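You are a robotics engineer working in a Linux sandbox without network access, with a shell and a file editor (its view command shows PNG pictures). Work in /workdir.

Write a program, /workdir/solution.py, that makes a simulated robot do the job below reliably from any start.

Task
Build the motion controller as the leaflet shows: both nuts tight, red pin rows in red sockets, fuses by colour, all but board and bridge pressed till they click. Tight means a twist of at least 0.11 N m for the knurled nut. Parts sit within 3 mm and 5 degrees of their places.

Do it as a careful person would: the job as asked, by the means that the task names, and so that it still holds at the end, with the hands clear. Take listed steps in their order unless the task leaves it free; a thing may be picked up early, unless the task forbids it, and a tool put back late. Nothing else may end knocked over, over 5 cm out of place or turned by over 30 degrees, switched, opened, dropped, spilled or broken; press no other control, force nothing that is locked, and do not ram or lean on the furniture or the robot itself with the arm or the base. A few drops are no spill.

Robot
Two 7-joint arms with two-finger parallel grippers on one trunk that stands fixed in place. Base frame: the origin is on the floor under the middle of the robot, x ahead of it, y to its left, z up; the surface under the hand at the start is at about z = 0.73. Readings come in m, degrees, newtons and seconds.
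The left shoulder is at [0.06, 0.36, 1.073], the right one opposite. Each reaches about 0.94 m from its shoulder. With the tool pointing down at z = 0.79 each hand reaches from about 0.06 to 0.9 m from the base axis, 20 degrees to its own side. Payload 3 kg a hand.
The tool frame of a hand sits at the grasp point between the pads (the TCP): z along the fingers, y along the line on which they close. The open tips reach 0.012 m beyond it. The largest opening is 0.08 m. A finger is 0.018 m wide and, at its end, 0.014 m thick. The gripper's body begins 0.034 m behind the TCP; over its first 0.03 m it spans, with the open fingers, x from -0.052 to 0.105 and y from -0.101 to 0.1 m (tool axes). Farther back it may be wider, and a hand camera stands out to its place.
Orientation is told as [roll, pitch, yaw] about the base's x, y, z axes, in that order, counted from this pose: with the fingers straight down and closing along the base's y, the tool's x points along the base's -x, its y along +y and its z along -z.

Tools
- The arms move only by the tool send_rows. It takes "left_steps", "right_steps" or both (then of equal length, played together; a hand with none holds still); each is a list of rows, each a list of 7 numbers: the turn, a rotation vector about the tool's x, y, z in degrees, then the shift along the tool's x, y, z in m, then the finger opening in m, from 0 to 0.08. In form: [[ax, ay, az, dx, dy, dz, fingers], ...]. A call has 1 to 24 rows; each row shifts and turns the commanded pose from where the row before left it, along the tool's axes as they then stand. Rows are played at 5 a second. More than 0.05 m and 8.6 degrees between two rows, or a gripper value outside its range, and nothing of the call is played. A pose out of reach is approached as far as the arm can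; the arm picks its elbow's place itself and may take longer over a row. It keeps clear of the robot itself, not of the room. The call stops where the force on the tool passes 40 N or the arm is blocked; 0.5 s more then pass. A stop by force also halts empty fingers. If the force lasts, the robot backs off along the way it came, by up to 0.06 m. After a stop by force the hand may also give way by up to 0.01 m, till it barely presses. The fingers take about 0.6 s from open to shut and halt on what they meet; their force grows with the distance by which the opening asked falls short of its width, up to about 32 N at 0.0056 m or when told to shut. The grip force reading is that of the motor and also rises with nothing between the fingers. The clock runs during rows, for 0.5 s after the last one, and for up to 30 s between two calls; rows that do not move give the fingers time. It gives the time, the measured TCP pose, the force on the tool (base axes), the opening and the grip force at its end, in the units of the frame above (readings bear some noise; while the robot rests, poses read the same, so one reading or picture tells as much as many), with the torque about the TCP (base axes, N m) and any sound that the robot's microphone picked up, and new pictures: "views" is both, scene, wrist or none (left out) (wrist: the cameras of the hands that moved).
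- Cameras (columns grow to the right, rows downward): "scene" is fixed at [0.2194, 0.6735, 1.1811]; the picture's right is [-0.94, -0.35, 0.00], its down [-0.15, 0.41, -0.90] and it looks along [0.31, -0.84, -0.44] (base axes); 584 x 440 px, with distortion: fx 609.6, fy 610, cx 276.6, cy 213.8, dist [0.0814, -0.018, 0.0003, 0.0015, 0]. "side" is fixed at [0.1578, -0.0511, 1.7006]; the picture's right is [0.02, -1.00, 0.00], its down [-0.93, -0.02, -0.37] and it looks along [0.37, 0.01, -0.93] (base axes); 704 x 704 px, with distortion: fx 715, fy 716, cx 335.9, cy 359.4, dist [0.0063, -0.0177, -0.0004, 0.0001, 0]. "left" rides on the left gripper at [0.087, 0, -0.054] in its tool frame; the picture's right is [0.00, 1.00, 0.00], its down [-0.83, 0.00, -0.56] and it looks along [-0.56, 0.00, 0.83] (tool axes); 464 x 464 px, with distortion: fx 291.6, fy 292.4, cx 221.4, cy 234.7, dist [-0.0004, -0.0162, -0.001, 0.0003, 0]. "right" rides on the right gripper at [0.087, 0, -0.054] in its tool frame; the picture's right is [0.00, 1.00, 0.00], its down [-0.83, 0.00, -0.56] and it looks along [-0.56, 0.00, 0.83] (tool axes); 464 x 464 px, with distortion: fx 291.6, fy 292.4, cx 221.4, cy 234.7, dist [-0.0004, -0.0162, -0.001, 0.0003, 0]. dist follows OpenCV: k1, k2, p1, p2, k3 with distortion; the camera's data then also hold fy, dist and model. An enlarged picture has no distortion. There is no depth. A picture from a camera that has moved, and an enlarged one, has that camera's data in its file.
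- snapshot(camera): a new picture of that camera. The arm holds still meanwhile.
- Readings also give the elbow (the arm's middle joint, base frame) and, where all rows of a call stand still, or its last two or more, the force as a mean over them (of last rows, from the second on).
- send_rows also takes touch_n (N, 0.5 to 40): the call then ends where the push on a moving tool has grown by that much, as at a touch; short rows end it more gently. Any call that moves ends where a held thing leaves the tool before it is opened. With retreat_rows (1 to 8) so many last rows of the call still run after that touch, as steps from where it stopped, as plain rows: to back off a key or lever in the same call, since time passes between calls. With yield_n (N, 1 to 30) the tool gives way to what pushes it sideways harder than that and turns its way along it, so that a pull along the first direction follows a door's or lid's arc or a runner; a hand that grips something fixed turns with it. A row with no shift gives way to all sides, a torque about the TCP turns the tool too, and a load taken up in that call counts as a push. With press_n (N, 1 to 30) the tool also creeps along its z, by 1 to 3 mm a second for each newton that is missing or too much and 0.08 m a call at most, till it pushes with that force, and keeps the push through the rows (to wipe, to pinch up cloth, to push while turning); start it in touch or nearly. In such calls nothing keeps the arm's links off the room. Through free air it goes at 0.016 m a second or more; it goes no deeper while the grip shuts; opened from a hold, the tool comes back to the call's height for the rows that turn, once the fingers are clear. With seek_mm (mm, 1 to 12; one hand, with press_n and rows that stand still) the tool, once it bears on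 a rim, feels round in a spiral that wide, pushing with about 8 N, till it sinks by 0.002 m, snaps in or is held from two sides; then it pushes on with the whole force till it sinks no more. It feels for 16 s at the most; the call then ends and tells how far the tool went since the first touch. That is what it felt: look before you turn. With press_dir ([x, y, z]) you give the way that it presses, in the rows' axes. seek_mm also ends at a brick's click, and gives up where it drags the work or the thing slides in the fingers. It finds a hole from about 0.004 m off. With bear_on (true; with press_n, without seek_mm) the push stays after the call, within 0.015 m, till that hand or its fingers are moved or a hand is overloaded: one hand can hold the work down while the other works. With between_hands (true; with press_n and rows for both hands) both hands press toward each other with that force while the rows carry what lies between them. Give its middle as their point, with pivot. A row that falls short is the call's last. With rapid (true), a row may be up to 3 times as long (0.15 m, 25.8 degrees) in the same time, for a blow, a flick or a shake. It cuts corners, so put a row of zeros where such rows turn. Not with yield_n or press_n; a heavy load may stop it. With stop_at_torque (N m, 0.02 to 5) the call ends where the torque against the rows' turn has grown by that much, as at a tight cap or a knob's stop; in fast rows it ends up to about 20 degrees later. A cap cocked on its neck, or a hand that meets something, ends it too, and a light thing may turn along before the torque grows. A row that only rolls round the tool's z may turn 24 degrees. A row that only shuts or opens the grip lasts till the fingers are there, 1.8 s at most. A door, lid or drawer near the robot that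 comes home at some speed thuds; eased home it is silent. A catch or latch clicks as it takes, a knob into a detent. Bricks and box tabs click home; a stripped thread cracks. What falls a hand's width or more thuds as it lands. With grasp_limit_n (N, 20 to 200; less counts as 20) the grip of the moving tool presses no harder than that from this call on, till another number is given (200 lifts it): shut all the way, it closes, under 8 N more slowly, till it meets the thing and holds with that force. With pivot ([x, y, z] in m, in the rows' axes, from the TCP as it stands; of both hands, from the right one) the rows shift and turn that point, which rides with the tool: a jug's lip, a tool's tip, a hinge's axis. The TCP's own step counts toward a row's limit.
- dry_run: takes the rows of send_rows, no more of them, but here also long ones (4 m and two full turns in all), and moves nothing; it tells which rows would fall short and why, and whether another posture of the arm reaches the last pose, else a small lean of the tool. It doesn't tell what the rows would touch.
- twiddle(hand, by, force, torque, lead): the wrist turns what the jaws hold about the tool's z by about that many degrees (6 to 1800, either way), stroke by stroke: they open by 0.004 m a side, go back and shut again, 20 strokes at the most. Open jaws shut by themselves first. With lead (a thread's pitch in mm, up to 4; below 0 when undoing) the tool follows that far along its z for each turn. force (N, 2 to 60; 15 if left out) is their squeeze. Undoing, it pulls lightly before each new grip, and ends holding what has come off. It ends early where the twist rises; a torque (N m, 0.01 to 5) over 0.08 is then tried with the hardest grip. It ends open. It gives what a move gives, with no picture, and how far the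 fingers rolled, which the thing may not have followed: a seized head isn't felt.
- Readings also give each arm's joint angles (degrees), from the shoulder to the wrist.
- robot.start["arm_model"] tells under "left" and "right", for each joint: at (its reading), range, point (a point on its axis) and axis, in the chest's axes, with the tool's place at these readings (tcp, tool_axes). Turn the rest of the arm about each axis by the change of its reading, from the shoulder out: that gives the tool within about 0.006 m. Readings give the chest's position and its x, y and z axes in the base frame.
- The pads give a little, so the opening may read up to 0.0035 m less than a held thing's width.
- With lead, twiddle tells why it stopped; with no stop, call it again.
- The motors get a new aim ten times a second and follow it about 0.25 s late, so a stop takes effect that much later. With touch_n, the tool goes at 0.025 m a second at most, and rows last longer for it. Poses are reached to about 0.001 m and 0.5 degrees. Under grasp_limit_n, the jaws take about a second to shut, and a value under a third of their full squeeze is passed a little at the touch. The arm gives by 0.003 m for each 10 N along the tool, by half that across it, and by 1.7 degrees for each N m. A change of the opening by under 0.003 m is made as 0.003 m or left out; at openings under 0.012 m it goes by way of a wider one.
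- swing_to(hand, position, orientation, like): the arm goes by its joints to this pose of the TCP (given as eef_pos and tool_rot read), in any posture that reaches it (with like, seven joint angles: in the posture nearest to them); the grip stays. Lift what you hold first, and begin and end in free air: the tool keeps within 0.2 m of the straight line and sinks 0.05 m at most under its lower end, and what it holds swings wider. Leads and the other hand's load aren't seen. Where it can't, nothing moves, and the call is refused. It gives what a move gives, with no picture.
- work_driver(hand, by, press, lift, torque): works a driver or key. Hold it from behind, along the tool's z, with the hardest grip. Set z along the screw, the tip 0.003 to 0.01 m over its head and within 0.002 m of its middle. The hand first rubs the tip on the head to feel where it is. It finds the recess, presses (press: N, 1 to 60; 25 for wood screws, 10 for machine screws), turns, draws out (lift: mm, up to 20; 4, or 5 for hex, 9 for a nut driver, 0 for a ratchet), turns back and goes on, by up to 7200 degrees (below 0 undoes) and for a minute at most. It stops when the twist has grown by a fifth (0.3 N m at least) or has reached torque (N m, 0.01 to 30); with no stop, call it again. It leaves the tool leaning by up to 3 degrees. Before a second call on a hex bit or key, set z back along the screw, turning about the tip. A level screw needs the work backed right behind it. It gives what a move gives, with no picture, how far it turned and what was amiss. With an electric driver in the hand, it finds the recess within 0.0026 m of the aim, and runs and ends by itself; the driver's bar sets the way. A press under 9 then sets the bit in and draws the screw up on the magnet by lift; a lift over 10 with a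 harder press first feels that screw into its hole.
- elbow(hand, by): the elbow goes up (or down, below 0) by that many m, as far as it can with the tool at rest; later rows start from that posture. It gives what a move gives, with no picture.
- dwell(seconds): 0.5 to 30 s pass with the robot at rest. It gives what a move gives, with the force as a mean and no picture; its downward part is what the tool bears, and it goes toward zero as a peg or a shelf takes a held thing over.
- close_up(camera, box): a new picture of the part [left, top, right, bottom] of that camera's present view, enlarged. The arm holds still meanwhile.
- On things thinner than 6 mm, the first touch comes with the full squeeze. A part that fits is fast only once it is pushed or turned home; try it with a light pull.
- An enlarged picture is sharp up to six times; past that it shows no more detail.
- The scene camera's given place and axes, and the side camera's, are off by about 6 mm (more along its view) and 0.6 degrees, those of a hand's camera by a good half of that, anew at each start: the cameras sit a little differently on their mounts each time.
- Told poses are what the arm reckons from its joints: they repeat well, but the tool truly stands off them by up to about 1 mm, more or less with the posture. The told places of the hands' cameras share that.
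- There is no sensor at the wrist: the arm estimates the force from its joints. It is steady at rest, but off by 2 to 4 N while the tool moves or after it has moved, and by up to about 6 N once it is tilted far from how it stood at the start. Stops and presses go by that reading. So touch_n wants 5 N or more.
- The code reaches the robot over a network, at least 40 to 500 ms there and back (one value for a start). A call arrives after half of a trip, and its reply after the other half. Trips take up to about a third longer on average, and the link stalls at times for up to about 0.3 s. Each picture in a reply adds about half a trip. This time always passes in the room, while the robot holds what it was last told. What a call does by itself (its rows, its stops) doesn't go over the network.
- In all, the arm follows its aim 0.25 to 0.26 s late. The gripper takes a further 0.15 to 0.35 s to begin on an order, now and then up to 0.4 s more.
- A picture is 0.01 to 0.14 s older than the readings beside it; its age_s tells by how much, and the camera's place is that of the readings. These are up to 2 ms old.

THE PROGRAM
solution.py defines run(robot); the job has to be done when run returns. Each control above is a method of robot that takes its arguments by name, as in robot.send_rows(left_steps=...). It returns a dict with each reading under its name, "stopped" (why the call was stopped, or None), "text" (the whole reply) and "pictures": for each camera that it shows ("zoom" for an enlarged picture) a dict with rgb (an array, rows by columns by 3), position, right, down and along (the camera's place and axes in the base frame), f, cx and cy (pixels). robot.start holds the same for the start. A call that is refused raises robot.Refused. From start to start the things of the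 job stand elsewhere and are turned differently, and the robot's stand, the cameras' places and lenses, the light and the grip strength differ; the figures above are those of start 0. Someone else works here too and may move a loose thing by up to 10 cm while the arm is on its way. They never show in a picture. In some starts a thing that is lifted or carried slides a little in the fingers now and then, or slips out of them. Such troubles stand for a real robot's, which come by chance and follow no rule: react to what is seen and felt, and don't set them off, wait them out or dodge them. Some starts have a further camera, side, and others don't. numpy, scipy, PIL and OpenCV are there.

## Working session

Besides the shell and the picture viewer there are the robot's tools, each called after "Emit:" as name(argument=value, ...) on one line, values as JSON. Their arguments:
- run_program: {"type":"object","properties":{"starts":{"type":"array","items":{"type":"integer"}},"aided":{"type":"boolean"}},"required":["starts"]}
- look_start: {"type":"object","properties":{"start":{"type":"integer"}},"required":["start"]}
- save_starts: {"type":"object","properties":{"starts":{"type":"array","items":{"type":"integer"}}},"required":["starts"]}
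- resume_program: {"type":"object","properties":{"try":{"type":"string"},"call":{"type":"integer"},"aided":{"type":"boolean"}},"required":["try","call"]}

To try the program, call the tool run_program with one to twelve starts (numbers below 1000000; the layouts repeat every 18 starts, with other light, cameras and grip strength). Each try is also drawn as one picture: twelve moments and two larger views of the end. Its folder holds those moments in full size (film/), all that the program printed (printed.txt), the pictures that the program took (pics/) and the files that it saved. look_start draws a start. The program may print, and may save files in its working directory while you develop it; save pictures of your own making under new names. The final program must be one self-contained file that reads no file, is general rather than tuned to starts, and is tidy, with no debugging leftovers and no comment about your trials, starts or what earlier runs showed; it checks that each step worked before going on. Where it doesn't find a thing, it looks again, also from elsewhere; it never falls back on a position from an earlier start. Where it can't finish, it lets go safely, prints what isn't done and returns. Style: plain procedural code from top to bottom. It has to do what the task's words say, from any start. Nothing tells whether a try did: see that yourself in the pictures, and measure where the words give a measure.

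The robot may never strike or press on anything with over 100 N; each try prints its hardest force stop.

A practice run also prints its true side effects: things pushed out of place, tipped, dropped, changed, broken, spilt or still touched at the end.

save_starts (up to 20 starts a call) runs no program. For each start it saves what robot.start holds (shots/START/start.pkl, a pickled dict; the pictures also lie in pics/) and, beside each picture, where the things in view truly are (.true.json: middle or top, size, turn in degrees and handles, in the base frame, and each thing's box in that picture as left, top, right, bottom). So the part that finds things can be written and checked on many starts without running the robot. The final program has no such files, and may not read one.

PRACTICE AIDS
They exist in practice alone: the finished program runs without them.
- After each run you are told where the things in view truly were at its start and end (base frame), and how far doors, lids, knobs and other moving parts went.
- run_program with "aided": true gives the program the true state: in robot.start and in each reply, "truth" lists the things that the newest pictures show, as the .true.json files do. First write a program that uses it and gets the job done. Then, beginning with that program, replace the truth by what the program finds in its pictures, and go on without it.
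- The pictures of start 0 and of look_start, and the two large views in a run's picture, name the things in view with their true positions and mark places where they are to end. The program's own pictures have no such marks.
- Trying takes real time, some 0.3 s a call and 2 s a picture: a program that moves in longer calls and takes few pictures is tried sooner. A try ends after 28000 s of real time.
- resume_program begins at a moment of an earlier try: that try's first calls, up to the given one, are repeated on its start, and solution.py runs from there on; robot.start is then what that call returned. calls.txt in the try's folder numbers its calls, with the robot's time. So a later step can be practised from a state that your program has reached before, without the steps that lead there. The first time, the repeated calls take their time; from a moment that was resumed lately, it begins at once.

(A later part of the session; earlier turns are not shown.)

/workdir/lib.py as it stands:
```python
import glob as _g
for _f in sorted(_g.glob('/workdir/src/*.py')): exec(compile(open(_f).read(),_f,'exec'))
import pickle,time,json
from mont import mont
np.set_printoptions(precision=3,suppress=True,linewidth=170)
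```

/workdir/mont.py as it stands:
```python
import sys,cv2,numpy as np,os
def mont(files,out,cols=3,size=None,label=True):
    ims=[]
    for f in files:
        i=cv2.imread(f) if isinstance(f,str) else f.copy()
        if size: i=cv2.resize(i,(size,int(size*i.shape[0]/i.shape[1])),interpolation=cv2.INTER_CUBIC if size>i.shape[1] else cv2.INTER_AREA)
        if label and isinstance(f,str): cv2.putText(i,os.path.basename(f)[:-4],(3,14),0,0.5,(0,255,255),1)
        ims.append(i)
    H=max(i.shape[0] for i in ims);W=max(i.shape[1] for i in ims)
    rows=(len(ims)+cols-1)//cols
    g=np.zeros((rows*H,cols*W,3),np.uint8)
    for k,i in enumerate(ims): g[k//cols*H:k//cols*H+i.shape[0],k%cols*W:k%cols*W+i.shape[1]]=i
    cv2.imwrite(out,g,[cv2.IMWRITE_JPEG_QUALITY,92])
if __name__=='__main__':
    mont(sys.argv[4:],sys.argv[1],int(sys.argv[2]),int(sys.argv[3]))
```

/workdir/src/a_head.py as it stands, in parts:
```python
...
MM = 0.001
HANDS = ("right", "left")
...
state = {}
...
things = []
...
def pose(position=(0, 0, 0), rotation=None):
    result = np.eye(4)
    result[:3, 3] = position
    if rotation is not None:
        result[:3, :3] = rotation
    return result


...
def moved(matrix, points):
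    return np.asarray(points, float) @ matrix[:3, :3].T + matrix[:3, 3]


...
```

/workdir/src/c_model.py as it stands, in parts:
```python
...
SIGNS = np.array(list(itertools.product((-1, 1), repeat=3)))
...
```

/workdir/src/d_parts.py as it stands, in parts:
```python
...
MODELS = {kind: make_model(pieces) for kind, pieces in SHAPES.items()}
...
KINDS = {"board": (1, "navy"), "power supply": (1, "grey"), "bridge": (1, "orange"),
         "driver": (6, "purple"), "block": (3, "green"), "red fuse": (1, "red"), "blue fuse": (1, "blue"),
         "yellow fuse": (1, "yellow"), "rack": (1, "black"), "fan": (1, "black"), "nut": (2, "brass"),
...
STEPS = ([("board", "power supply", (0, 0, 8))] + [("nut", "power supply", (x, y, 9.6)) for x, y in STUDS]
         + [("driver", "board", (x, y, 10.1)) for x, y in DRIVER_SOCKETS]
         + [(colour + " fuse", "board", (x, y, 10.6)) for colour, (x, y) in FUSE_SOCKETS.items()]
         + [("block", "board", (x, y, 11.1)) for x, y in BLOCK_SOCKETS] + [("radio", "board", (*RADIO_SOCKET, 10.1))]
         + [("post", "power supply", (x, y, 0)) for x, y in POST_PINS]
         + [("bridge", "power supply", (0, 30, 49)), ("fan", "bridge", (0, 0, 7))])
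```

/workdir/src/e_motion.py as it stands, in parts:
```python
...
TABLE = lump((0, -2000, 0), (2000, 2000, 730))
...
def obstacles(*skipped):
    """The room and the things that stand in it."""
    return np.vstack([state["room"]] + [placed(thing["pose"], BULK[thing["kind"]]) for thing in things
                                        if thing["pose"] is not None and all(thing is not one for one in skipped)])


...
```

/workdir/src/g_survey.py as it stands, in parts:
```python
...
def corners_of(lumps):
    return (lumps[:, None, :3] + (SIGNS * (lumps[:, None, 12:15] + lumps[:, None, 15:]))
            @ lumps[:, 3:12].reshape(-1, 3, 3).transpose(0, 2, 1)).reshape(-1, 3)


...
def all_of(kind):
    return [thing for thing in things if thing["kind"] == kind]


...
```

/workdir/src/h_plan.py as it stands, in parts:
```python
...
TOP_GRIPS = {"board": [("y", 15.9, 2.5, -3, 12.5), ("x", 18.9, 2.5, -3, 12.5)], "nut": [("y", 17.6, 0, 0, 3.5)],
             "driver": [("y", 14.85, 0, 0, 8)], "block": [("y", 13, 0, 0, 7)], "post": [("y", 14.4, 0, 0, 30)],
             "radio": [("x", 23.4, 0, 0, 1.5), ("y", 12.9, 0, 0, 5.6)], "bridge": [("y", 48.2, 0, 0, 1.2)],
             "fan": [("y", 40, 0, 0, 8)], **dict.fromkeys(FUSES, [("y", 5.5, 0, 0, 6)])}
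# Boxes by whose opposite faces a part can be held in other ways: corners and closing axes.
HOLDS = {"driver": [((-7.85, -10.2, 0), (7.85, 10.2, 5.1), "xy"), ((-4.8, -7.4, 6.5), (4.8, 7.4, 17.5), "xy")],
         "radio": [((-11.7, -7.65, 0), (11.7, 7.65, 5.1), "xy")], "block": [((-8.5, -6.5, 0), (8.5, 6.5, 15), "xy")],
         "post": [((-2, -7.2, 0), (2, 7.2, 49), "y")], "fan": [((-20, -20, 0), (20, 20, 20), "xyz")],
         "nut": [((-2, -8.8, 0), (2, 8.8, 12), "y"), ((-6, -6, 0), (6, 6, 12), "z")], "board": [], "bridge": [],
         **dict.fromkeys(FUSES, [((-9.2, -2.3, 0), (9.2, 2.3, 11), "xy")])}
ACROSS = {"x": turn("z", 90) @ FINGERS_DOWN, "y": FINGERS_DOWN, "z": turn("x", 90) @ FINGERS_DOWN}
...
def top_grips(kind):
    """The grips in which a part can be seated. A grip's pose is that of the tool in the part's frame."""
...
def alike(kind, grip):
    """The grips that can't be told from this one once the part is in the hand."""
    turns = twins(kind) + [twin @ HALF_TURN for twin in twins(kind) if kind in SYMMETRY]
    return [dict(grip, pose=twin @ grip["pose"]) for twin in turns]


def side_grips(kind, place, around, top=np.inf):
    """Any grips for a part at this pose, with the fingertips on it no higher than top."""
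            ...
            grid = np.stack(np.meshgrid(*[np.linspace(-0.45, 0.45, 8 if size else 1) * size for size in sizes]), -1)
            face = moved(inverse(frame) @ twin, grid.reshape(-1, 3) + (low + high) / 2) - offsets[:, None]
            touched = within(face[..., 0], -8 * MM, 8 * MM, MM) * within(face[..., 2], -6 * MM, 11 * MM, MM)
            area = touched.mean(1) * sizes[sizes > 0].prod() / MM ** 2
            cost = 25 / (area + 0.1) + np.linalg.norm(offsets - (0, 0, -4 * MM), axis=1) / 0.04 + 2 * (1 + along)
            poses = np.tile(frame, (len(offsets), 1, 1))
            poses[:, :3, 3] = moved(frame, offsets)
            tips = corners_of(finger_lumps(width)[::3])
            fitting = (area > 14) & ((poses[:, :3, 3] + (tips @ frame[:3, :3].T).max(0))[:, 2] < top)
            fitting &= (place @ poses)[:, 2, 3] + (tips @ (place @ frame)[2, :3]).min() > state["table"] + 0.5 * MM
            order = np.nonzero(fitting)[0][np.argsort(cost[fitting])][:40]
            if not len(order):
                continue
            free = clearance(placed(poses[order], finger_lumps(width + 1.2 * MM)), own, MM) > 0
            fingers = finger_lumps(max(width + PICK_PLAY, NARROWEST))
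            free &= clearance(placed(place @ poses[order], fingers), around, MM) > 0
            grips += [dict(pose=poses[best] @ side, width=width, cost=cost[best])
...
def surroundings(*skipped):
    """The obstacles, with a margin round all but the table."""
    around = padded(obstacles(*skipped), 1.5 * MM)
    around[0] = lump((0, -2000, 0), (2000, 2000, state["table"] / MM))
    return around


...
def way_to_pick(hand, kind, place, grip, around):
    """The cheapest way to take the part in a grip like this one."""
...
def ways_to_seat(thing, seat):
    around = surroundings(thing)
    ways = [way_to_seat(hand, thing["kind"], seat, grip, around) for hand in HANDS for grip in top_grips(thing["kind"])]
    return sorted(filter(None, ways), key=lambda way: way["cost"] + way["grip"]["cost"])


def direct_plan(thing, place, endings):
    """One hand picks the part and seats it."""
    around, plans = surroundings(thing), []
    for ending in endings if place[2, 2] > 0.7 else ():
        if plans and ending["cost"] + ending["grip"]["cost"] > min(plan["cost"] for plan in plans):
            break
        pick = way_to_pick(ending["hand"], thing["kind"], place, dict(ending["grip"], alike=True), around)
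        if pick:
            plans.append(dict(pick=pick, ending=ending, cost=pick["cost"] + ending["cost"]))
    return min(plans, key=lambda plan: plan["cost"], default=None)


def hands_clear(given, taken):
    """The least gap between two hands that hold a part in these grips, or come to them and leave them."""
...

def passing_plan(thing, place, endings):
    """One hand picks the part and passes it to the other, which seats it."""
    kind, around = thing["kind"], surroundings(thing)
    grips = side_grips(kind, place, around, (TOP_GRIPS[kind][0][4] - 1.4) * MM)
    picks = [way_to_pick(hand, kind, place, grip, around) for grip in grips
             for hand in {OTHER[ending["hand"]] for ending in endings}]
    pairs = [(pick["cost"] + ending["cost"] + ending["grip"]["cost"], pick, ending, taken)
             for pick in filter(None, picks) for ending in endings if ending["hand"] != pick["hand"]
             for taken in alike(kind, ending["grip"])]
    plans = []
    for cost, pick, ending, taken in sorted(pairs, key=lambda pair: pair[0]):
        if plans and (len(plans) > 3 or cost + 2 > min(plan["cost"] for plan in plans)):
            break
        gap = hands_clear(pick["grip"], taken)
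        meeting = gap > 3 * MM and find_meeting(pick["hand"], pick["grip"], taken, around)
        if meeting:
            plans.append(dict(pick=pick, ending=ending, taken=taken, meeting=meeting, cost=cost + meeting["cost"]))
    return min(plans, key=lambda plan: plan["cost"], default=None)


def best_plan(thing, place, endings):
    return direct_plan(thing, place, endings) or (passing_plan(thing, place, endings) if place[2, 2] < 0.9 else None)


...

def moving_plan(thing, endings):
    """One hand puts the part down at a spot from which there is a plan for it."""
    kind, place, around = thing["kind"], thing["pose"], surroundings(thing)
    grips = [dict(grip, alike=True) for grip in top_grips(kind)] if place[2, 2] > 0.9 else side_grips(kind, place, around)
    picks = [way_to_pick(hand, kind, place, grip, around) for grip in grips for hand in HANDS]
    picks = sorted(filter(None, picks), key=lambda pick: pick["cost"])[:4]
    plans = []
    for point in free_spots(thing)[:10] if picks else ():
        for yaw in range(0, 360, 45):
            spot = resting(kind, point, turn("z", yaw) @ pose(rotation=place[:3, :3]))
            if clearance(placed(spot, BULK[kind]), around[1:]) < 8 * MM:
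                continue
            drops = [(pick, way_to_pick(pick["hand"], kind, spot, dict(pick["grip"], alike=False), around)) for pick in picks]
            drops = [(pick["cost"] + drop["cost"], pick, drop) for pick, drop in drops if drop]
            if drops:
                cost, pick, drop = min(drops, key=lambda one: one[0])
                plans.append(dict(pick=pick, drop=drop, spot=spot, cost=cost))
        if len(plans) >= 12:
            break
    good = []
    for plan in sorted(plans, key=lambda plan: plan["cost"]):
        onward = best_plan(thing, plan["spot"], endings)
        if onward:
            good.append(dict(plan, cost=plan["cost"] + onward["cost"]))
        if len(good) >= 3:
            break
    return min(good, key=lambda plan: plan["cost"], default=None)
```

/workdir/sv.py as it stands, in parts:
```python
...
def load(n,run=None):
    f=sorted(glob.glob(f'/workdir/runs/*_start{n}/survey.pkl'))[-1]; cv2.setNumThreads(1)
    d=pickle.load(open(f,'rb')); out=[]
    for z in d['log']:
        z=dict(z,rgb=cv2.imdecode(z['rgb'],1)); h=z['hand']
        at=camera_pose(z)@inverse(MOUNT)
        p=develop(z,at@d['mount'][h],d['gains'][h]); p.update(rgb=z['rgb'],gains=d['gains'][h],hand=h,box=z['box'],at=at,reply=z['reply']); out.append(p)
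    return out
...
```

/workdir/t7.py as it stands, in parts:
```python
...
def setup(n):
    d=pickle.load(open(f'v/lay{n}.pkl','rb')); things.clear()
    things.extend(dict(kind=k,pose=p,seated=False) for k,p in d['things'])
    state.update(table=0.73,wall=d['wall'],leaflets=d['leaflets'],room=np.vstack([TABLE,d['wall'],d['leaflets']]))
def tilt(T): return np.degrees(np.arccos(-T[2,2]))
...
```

```bash
cd /workdir; sed -i 's/"bridge": \[("y", 48.2, 0, 0, 1.2)\],/"bridge": [("y", 48.2, 0, 0, 1.2), ("x", 47.1, 0, 0, 7.8)],/' src/h_plan.py; cat > t8.py <<'EOF'
from t7 import *
n=int(sys.argv[1]); idx=int(sys.argv[2]); setup(n)
for i,(kind,base,at) in enumerate(STEPS):
    seat=all_of(base)[0]['pose']@pose(np.array(at)*MM)
    th=[t for t in all_of(kind) if not t['seated']][0]
    if i==idx: break
    th.update(pose=seat,seated=True)
print(kind,th['pose'][:3])
E=ways_to_seat(th,seat)
for e in E: print('end',e['hand'],round(e['cost'],2),e['grip']['cost'],e['angles'].round(0))
around=surroundings(th)
G=side_grips(kind,th['pose'],around,(TOP_GRIPS[kind][0][4]-1.4)*MM)
for g in G:
    T=th['pose']@g['pose']
    print('grip',g['width'],round(g['cost'],2),(g['pose'][:3,3]/MM).round(1),g['pose'][:3,2].round(2),g['pose'][:3,0].round(2),round(tilt(T)),[(w and round(w['cost'],2)) for w in [way_to_pick(h,kind,th['pose'],g,around) for h in HANDS]],[round(hands_clear(g,t)/MM,1) for t in alike(kind,E[0]['grip'])])
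for e in E[:4]:
    w=way_to_pick(e['hand'],kind,th['pose'],dict(e['grip'],alike=True),around); print(e['hand'],w and (w['cost'],w['angles'].round(0)))
EOF
export OMP_NUM_THREADS=1 OPENBLAS_NUM_THREADS=1; python3 t8.py 0 9;python3 t8.py 0 15 | grep -v grip
```

```text
red fuse [[-0.187  0.034 -0.982  0.585]
 [-0.982 -0.007  0.187 -0.391]
 [ 0.     0.999  0.035  0.732]]
end right 0.69 0.0 [  28.   20.    4. -132.   -3.  152.  -11.]
end left 0.79 0.0 [  40.   32.    5. -110.   -4.  142.    3.]
end right 0.77 1.5 [  29.   22.    6. -125.  -21.  137.    6.]
end left 0.8 1.5 [  30.   31.   14. -118.   11.  157.  -13.]
end right 0.85 1.5 [  11.   19.   20. -137.   21.  161.  -35.]
end left 0.86 1.5 [ 43.  37.   4. -99. -15. 124.  12.]
end right 0.86 3.0 [  38.   27.    1. -117.  -28.  121.   13.]
end left 0.95 3.0 [ 48.  45.   2. -86. -21. 105.  15.]
end left 1.21 3.0 [   4.   37.   39. -123.   14.  171.  -25.]
end right 1.53 3.0 [  16.   19.   14. -135.   63.  156.  -75.]
right None
left None
right None
left None
radio [[ 0.98  -0.2   -0.     0.395]
 [ 0.2    0.98   0.    -0.346]
 [ 0.    -0.     1.     0.736]]
end right 0.25 0.3 [  21.   11.    3. -147.   -1.  158.  -20.]
end left 0.47 0.3 [ 45.  40.   9. -97.  -8. 136.  12.]
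end right 1.2 0.0 [  22.   12.    2. -147.   -1.  158.   70.]
end right 1.43 0.0 [  12.   12.   11. -147.   -6.  158. -106.]
end left 1.46 0.0 [ 42.  40.  11. -97. -11. 136. -76.]
end left 1.6 0.0 [ 49.  40.   4. -97.  -4. 137. 100.]
end right 0.42 1.8 [  26.   13.    1. -141.  -24.  145.    2.]
end left 0.52 1.8 [  38.   37.   14. -108.    3.  155.    0.]
end right 2.09 0.3 [  62.   14.  -34. -146.   20.  156.  145.]
end left 0.63 1.8 [ 49.  46.   8. -83. -16. 115.  18.]
end right 0.7 1.8 [   6.   11.   17. -148.   35.  162.  -55.]
end right 1.05 1.8 [  18.   11.    7. -148.   40.  160.  122.]
end left 2.64 0.3 [  15.   51.   45.  -95.  -44.  127. -148.]
end right 0.47 3.3 [  28.   17.    4. -134.  -34.  129.   14.]
end left 0.73 3.3 [ 50.  58.  13. -62. -26.  92.  21.]
end right 1.18 3.3 [  13.   11.    7. -146.   68.  151.   93.]
end left 2.71 1.8 [  25.   55.   41.  -81.  -43.  107. -149.]
end right 1.23 3.3 [  11.   11.    9. -146.   67.  151.  -87.]
end left 2.84 1.8 [   5.   52.   50. -104.  -48.  145. -148.]
end left 1.52 3.3 [  46.   35.    8. -110.   53.  163.  137.]
end right 3.79 1.8 [  94.   30.  -62. -141.   24.  145.  148.]
end left 2.97 3.3 [  37.   63.   36.  -61.  -45.   86. -152.]
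right None
left None
right (np.float64(1.7380764235029516), array([ -41.,    9.,   34., -165.,  -33.,  171.,  -31.]))
right (np.float64(1.9883981092292609), array([  43.,    9.,  -32., -165.,   31.,  171.,  103.]))
```

```bash
cd /workdir; sed -i 's/\[("y", 5.5, 0, 0, 6)\]/[("y", 5.5, 0, 0, 7.5)]/; s/(area > 14)/(area > 10)/' src/h_plan.py; export OMP_NUM_THREADS=1 OPENBLAS_NUM_THREADS=1; python3 t8.py 0 9 | grep -v ^end;python3 t8.py 0 13 | grep -v ^end; python3 t8.py 0 3 | grep -v ^end
```

```text
red fuse [[-0.187  0.034 -0.982  0.585]
 [-0.982 -0.007  0.187 -0.391]
 [ 0.     0.999  0.035  0.732]]
grip 0.018400000000000003 2.62 [ 0.  11.  -3.5] [-0. -1. -0.] [-0. -0.  1.] 2 [np.float64(2.76), None] [np.float64(-37.0), np.float64(-37.0)]
grip 0.018400000000000003 2.62 [ 0.  11.  -3.5] [-0. -1. -0.] [-0.  0. -1.] 2 [np.float64(3.23), None] [np.float64(4.0), np.float64(4.0)]
right None
left None
right None
left None
block [[ 0.526  0.     0.85   0.487]
 [ 0.85   0.    -0.526 -0.267]
 [-0.     1.     0.     0.736]]
right None
left None
right None
left None
driver [[-0.225 -0.04  -0.974  0.475]
 [-0.009  0.999 -0.039  0.235]
 [ 0.974  0.    -0.225  0.739]]
grip 0.020399999999999995 2.01 [ 6.7  0.  -5.1] [-0.87  0.   -0.5 ] [-0.5   0.    0.87] 43 [None, None] [np.float64(-25.5)]
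grip 0.020399999999999995 2.01 [ 6.7  0.  -5.1] [-0.87  0.   -0.5 ] [ 0.5   0.   -0.87] 43 [np.float64(3.36), np.float64(5.95)] [np.float64(-23.7)]
grip 0.020399999999999995 1.07 [ 5.9  0.  -4.1] [-0.97  0.   -0.26] [-0.26  0.    0.97] 28 [np.float64(4.05), np.float64(6.8)] [np.float64(-20.0)]
grip 0.020399999999999995 1.07 [ 5.9  0.  -4.1] [-0.97  0.   -0.26] [ 0.26  0.   -0.97] 28 [np.float64(1.94), np.float64(3.66)] [np.float64(-8.6)]
grip 0.020399999999999995 0.58 [ 6.   0.  -2.4] [-1.  0. -0.] [-0.  0.  1.] 13 [np.float64(1.55), np.float64(1.28)] [np.float64(-22.5)]
grip 0.020399999999999995 0.58 [ 6.   0.  -2.4] [-1.  0. -0.] [ 0.  0. -1.] 13 [np.float64(1.19), np.float64(1.64)] [np.float64(3.4)]
grip 0.020399999999999995 0.72 [ 3.   0.  -5.5] [-0.97  0.    0.26] [0.26 0.   0.97] 2 [np.float64(1.44), np.float64(0.91)] [np.float64(-14.9)]
grip 0.020399999999999995 0.72 [ 3.   0.  -5.5] [-0.97  0.    0.26] [-0.26  0.   -0.97] 2 [np.float64(1.32), np.float64(1.21)] [np.float64(3.7)]
grip 0.020399999999999995 1.19 [ 7.   0.  -7.3] [-0.87  0.    0.5 ] [0.5  0.   0.87] 17 [np.float64(1.88), np.float64(1.36)] [np.float64(3.5)]
grip 0.020399999999999995 1.19 [ 7.   0.  -7.3] [-0.87  0.    0.5 ] [-0.5   0.   -0.87] 17 [np.float64(1.87), np.float64(1.76)] [np.float64(3.5)]
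grip 0.020399999999999995 1.69 [ 5.7  0.  -8.8] [-0.71  0.    0.71] [0.71 0.   0.71] 32 [None, np.float64(1.86)] [np.float64(3.9)]
grip 0.020399999999999995 1.69 [ 5.7  0.  -8.8] [-0.71  0.    0.71] [-0.71  0.   -0.71] 32 [None, None] [np.float64(3.9)]
grip 0.020399999999999995 1.72 [ 5.1  0.  -8.3] [-0.5   0.    0.87] [0.87 0.   0.5 ] 47 [None, None] [np.float64(3.5)]
grip 0.020399999999999995 1.72 [ 5.1  0.  -8.3] [-0.5   0.    0.87] [-0.87  0.   -0.5 ] 47 [None, None] [np.float64(3.4)]
right None
left None
right None
left None
```

```bash
cd /workdir; python3 - <<'EOF'
s=open('src/h_plan.py').read()
s=s.replace('''HOLDS = {"driver": [((-7.85, -10.2, 0), (7.85, 10.2, 5.1), "xy"), ((-4.8, -7.4, 6.5), (4.8, 7.4, 17.5), "xy")],
         "radio": [((-11.7, -7.65, 0), (11.7, 7.65, 5.1), "xy")], "block": [((-8.5, -6.5, 0), (8.5, 6.5, 15), "xy")],
''','''HOLDS = {"driver": [((-7.85, -10.2, 0), (7.85, 10.2, 5.1), "xy"), ((-4.8, -7.4, 6.5), (4.8, 7.4, 17.5), "xy"),
                    ((-6.4, -1, -6), (6.4, 1, 17.5), "z")],
         "block": [((-8.5, -6.5, 0), (8.5, 6.5, 15), "xy"), ((-6.8, -3.3, -8), (6.8, 3.3, 15), "z")],
         "radio": [((-11.7, -7.65, 0), (11.7, 7.65, 5.1), "xy")],
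''')
s=s.replace('''[((-9.2, -2.3, 0), (9.2, 2.3, 11), "xy")])}''','''[((-9.2, -2.3, 0), (9.2, 2.3, 11), "xy"), ((-7, -0.8, -6.5), (7, 0.8, 13), "z")])}''')
s=s.replace('''def direct_plan(thing, place, endings):
    """One hand picks the part and seats it."""
    around, plans = surroundings(thing), []
''','''def direct_plan(kind, place, endings, around):
    """One hand picks the part and seats it."""
    plans = []
''').replace('''way_to_pick(ending["hand"], thing["kind"], place''','''way_to_pick(ending["hand"], kind, place''')
s=s.replace('''def passing_plan(thing, place, endings):''','''def passing_plan(kind, place, endings, around):''').replace('''    kind, around = thing["kind"], surroundings(thing)
    grips = side''','''    grips = side''')
s=s.replace('''def best_plan(thing, place, endings):
    return direct_plan(thing, place, endings) or (passing_plan(thing, place, endings) if place[2, 2] < 0.9 else None)
''','''def best_plan(kind, place, endings, around):
    return (direct_plan(kind, place, endings, around)
            or (passing_plan(kind, place, endings, around) if place[2, 2] < 0.9 else None))


def ways_to_lift(kind, place, around):
    """The ways in which either hand can take the part at all, the best first."""
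    upright = place[2, 2] > 0.9
    grips = [dict(grip, alike=True) for grip in top_grips(kind)] if upright else side_grips(kind, place, around)
    picks = [way_to_pick(hand, kind, place, grip, around) for grip in grips for hand in HANDS]
    return sorted(filter(None, picks), key=lambda pick: pick["cost"])
''')
s=s.replace('''def moving_plan(thing, endings):
    """One hand puts the part down at a spot from which there is a plan for it."""
''','''def moving_plan(thing, endings, later):
    """One hand puts the part down at a spot from which there is a plan for it among the later obstacles."""
''').replace('''    grips = [dict(grip, alike=True) for grip in top_grips(kind)] if place[2, 2] > 0.9 else side_grips(kind, place, around)
    picks = [way_to_pick(hand, kind, place, grip, around) for grip in grips for hand in HANDS]
    picks = sorted(filter(None, picks), key=lambda pick: pick["cost"])[:4]
''','''    picks = ways_to_lift(kind, place, around)[:4]
''').replace('best_plan(thing, plan["spot"], endings)','best_plan(kind, plan["spot"], endings, later)')
open('src/h_plan.py','w').write(s)
EOF
cat > t7.py <<'EOF'
import sys
from lib import *
def setup(n):
    d=pickle.load(open(f'v/lay{n}.pkl','rb')); things.clear()
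    things.extend(dict(kind=k,pose=p,seated=False) for k,p in d['things'])
    state.update(table=0.73,wall=d['wall'],leaflets=d['leaflets'],room=np.vstack([TABLE,d['wall'],d['leaflets']]))
def tilt(T): return np.degrees(np.arccos(-T[2,2]))
if __name__=='__main__':
  for n in map(int,sys.argv[1:]):
    setup(n); t0=time.process_time(); line=f'{n}:'; first=[t['pose'] for t in things]
    for kind,base,at in STEPS:
        seat=all_of(base)[0]['pose']@pose(np.array(at)*MM)
        th=[t for t in all_of(kind) if not t['seated']][0]
        t=time.process_time(); around=surroundings(th); nm=kind[:3]
        E=ways_to_seat(th,seat)
        if not E: line+=f' {nm}:NOSEAT'
        else:
            p=best_plan(kind,th['pose'],E,around); tag=''
            if p is None:
                m=moving_plan(th,E,around)
                if not m:
                    now=[t['pose'] for t in things]
                    for t_,f in zip(things,first): t_['pose']=f
                    m=moving_plan(th,E,around); tag='early'
                    if not m: tag=f'{len(ways_to_lift(kind,th["pose"],surroundings(th)))}'
                    for t_,f in zip(things,now): t_['pose']=f
                if m: tag+=f"m{m['pick']['hand'][0]}"; p=best_plan(kind,m['spot'],E,around)
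            if p is None: line+=f' {nm}:NOPLAN{tag}'
            else: line+=f" {nm}:{tag}{p['pick']['hand'][0].upper()}{'>' if 'meeting' in p else ''}{p['cost']:.0f}"+(f"l{p['ending']['grip']['cost']*10:.0f}" if p['ending']['grip']['cost']>1 else '')
        if time.process_time()-t>5: line+=f'({time.process_time()-t:.0f}s)'
        th.update(pose=seat,seated=True)
    print(line,f'{time.process_time()-t0:.0f}s',flush=True)
EOF
export OMP_NUM_THREADS=1 OPENBLAS_NUM_THREADS=1; (timeout 560 python3 t7.py 0 1 2 3 4 5 6 7 8 > v/p1.txt &  timeout 560 python3 t7.py 9 10 11 12 13 14 15 16 17 > v/p2.txt; wait); cat v/p1.txt v/p2.txt
```

```text
0: boa:R0 nut:R1 nut:R1 dri:R>4 dri:R>5 dri:L>4 dri:R>4 dri:R>3 dri:L>3 red:R>6 blu:mrL>6 yel:NOPLAN0 blo:L>4 blo:NOPLAN0 blo:L>5 rad:L3 pos:L1 pos:R1 bri:R1 fan:R1 28s
1: boa:R0 nut:L2 nut:R1 dri:R>4 dri:L>4 dri:R>5 dri:L>4 dri:R>3 dri:R>3 red:R>6 blu:earlymrR>6 yel:NOPLAN0 blo:L>4 blo:mrL>3 blo:L>8 rad:R6l33 pos:L1 pos:R0 bri:R0 fan:L4l15 26s
2: boa:L1 nut:R1 nut:R1 dri:L>4 dri:L>4 dri:L>4 dri:L>4 dri:L>3 dri:L>3 red:mrR>6 blu:NOPLAN0 yel:R>7 blo:R>4 blo:mrR>3 blo:R>4 rad:mrL1 pos:R0 pos:R0 bri:L1 fan:R3 28s
3: boa:R1 nut:R1 nut:R1 dri:L>4 dri:L>4 dri:L>4 dri:L>5 dri:L>3 dri:L>3 red:mrL>6 blu:R>6 yel:R>8 blo:R>6 blo:mlR>3(5s) blo:R>6 rad:L3 pos:R0 pos:R0 bri:L1 fan:R2 30s
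4: boa:R1 nut:R1 nut:R1 dri:L>3 dri:R>4 dri:L>5 dri:L>4 dri:L>3 dri:R>4 red:mrL>6 blu:mrL>6 yel:NOPLAN0 blo:R>5 blo:R>7 blo:R>7 rad:R2 pos:L1 pos:L1 bri:L1 fan:R2 24s
5: boa:L1 nut:L1 nut:R1 dri:mrR>3 dri:mlR>3 dri:R>4 dri:R>4 dri:L>3 dri:R>3 red:mrL>6 blu:R>6 yel:R>6 blo:mrL>3 blo:mrL>3 blo:L>5 rad:mrL1 pos:R0 pos:R0 bri:R1 fan:L2 36s
6: boa:R1 nut:R1 nut:R1 dri:L>4 dri:L>4 dri:L>4 dri:L>4 dri:L>3 dri:L>3 red:R>9l15 blu:mrL>5 yel:mrL>5 blo:R>7l30 blo:mrL>3 blo:R>8l30 rad:R1 pos:R4l30 pos:R2l15 bri:R1 fan:R2 26s
7: boa:L1 nut:earlymrR1 nut:R1 dri:mlR>3(5s) dri:R>3 dri:L>4 dri:R>4 dri:R>3 dri:R>3 red:mrR>6 blu:mrL>6 yel:NOPLAN0 blo:mrL>3 blo:R>4 blo:L>4 rad:R1 pos:R1 pos:R1 bri:R1 fan:R2 33s
8: boa:L0 nut:R1 nut:R1 dri:L>4 dri:R>8 dri:R>4 dri:L>5 dri:R>3 dri:R>3 red:R>6 blu:mrR>6 yel:mrL>6 blo:R>6 blo:mrL>3 blo:mrL>4 rad:R1 pos:L1 pos:R0 bri:R1 fan:R2 36s
9: boa:L1 nut:R1 nut:R2 dri:mrL>3 dri:L>3 dri:L>4 dri:L>4 dri:L>3 dri:L>3 red:mrL>6 blu:NOPLAN0 yel:R>6 blo:R>4 blo:R>4 blo:mlR>3 rad:R2 pos:R0 pos:R0 bri:R0 fan:R1 25s
10: boa:L3l18 nut:R1 nut:R1 dri:L>4 dri:L>3 dri:L>5 dri:L>4 dri:L>3 dri:L>4 red:R>7 blu:mrL>6 yel:R>9l30 blo:R>4 blo:mrL>4 blo:mrL>5 rad:R1 pos:R0 pos:R0 bri:R0 fan:R1 23s
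11: boa:R1 nut:L2 nut:R1 dri:L>3 dri:R>4 dri:R>5 dri:R>4 dri:R>3 dri:L>3 red:mrL>6 blu:mrL>6 yel:mrL>6 blo:mrL>3(6s) blo:R>5 blo:L>8 rad:L4l18 pos:L1 pos:L2 bri:L1 fan:R2 37s
12: boa:R0 nut:R1 nut:R3 dri:R>3 dri:L>3 dri:L>5 dri:R>5 dri:R>4 dri:R>3 red:R>6 blu:NOPLAN0 yel:mrL>6 blo:R>4 blo:mrL>4 blo:mrL>4(5s) rad:mrR1 pos:L1 pos:L1 bri:L2 fan:R1 33s
13: boa:R0 nut:R1 nut:R1 dri:L>3 dri:L>4 dri:L>4 dri:L>4 dri:L>4 dri:L>4 red:mrR>6 blu:earlymrL>6 yel:R>7l15 blo:R>5 blo:mrL>4 blo:mrL>4 rad:R1 pos:R0 pos:R0 bri:R1 fan:R1 28s
14: boa:L1 nut:R1 nut:R1 dri:L>3 dri:L>3 dri:mrL>4 dri:R>6 dri:mlL>3 dri:L>3 red:R>6 blu:mrL>6 yel:NOPLAN0 blo:R>3 blo:mrR>3 blo:R>5 rad:L2 pos:R1 pos:L1 bri:R1 fan:R2 29s
15: boa:R1 nut:R1 nut:R1 dri:mrL>4(6s) dri:L>3 dri:L>4 dri:R>5 dri:L>3 dri:L>3 red:mrL>6 blu:R>6 yel:mrL>6 blo:mrR>3 blo:L>4 blo:mrL>3 rad:R1 pos:R0 pos:R0 bri:R1 fan:R1 35s
16: boa:R0 nut:R1 nut:R1 dri:R>5 dri:L>4 dri:R>4 dri:L>4 dri:L>3 dri:L>3 red:mrR>6 blu:mrL>5 yel:R>6 blo:R>7 blo:R>5 blo:R>8 rad:R1 pos:R1 pos:R0 bri:R1 fan:mrR1 23s
17: boa:R0 nut:R1 nut:R1 dri:R>3 dri:R>7 dri:L>4 dri:L>4 dri:R>5 dri:L>3 red:R>6 blu:earlymrL>6 yel:NOPLAN0 blo:R>5 blo:mrL>3 blo:R>8 rad:R1 pos:L1 pos:L1 bri:R1 fan:R3l15 28s
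```

```bash
cd /workdir; cat > t8.py <<'EOF'
from t7 import *
def draw(n,size=900,centre=(0.55,-0.1),span=0.9):
    im=np.full((size,size,3),255,np.uint8)
    px=lambda P: np.int32(np.c_[size/2-(P[:,1]-centre[1])*size/span,size/2-(P[:,0]-centre[0])*size/span])
    for l in state['room'][1:]: cv2.polylines(im,[cv2.convexHull(px(corners_of(l[None])))],True,(200,200,200))
    for t in things:
        m=MODELS[t['kind']]
        for lo,hi in zip(m['low'],m['high']): cv2.polylines(im,[cv2.convexHull(px(moved(t['pose'],np.where(SIGNS<0,lo,hi))))],True,(0,0,0))
        cv2.putText(im,t['kind'][:3],tuple(px(t['pose'][None,:3,3])[0]+(8,-8)),0,0.4,(0,0,255))
    return im
if __name__=='__main__':
    ims=[]
    for n,kind,i in ((0,'block',1),(2,'blue fuse',0),(9,'blue fuse',0),(12,'blue fuse',0)):
        setup(n); ims.append(draw(n,500,all_of(kind)[i]['pose'][:2,3],0.3))
    mont(ims,'v/a.jpg',2,500)
EOF
python3 t8.py
```

```text
(no output)
```

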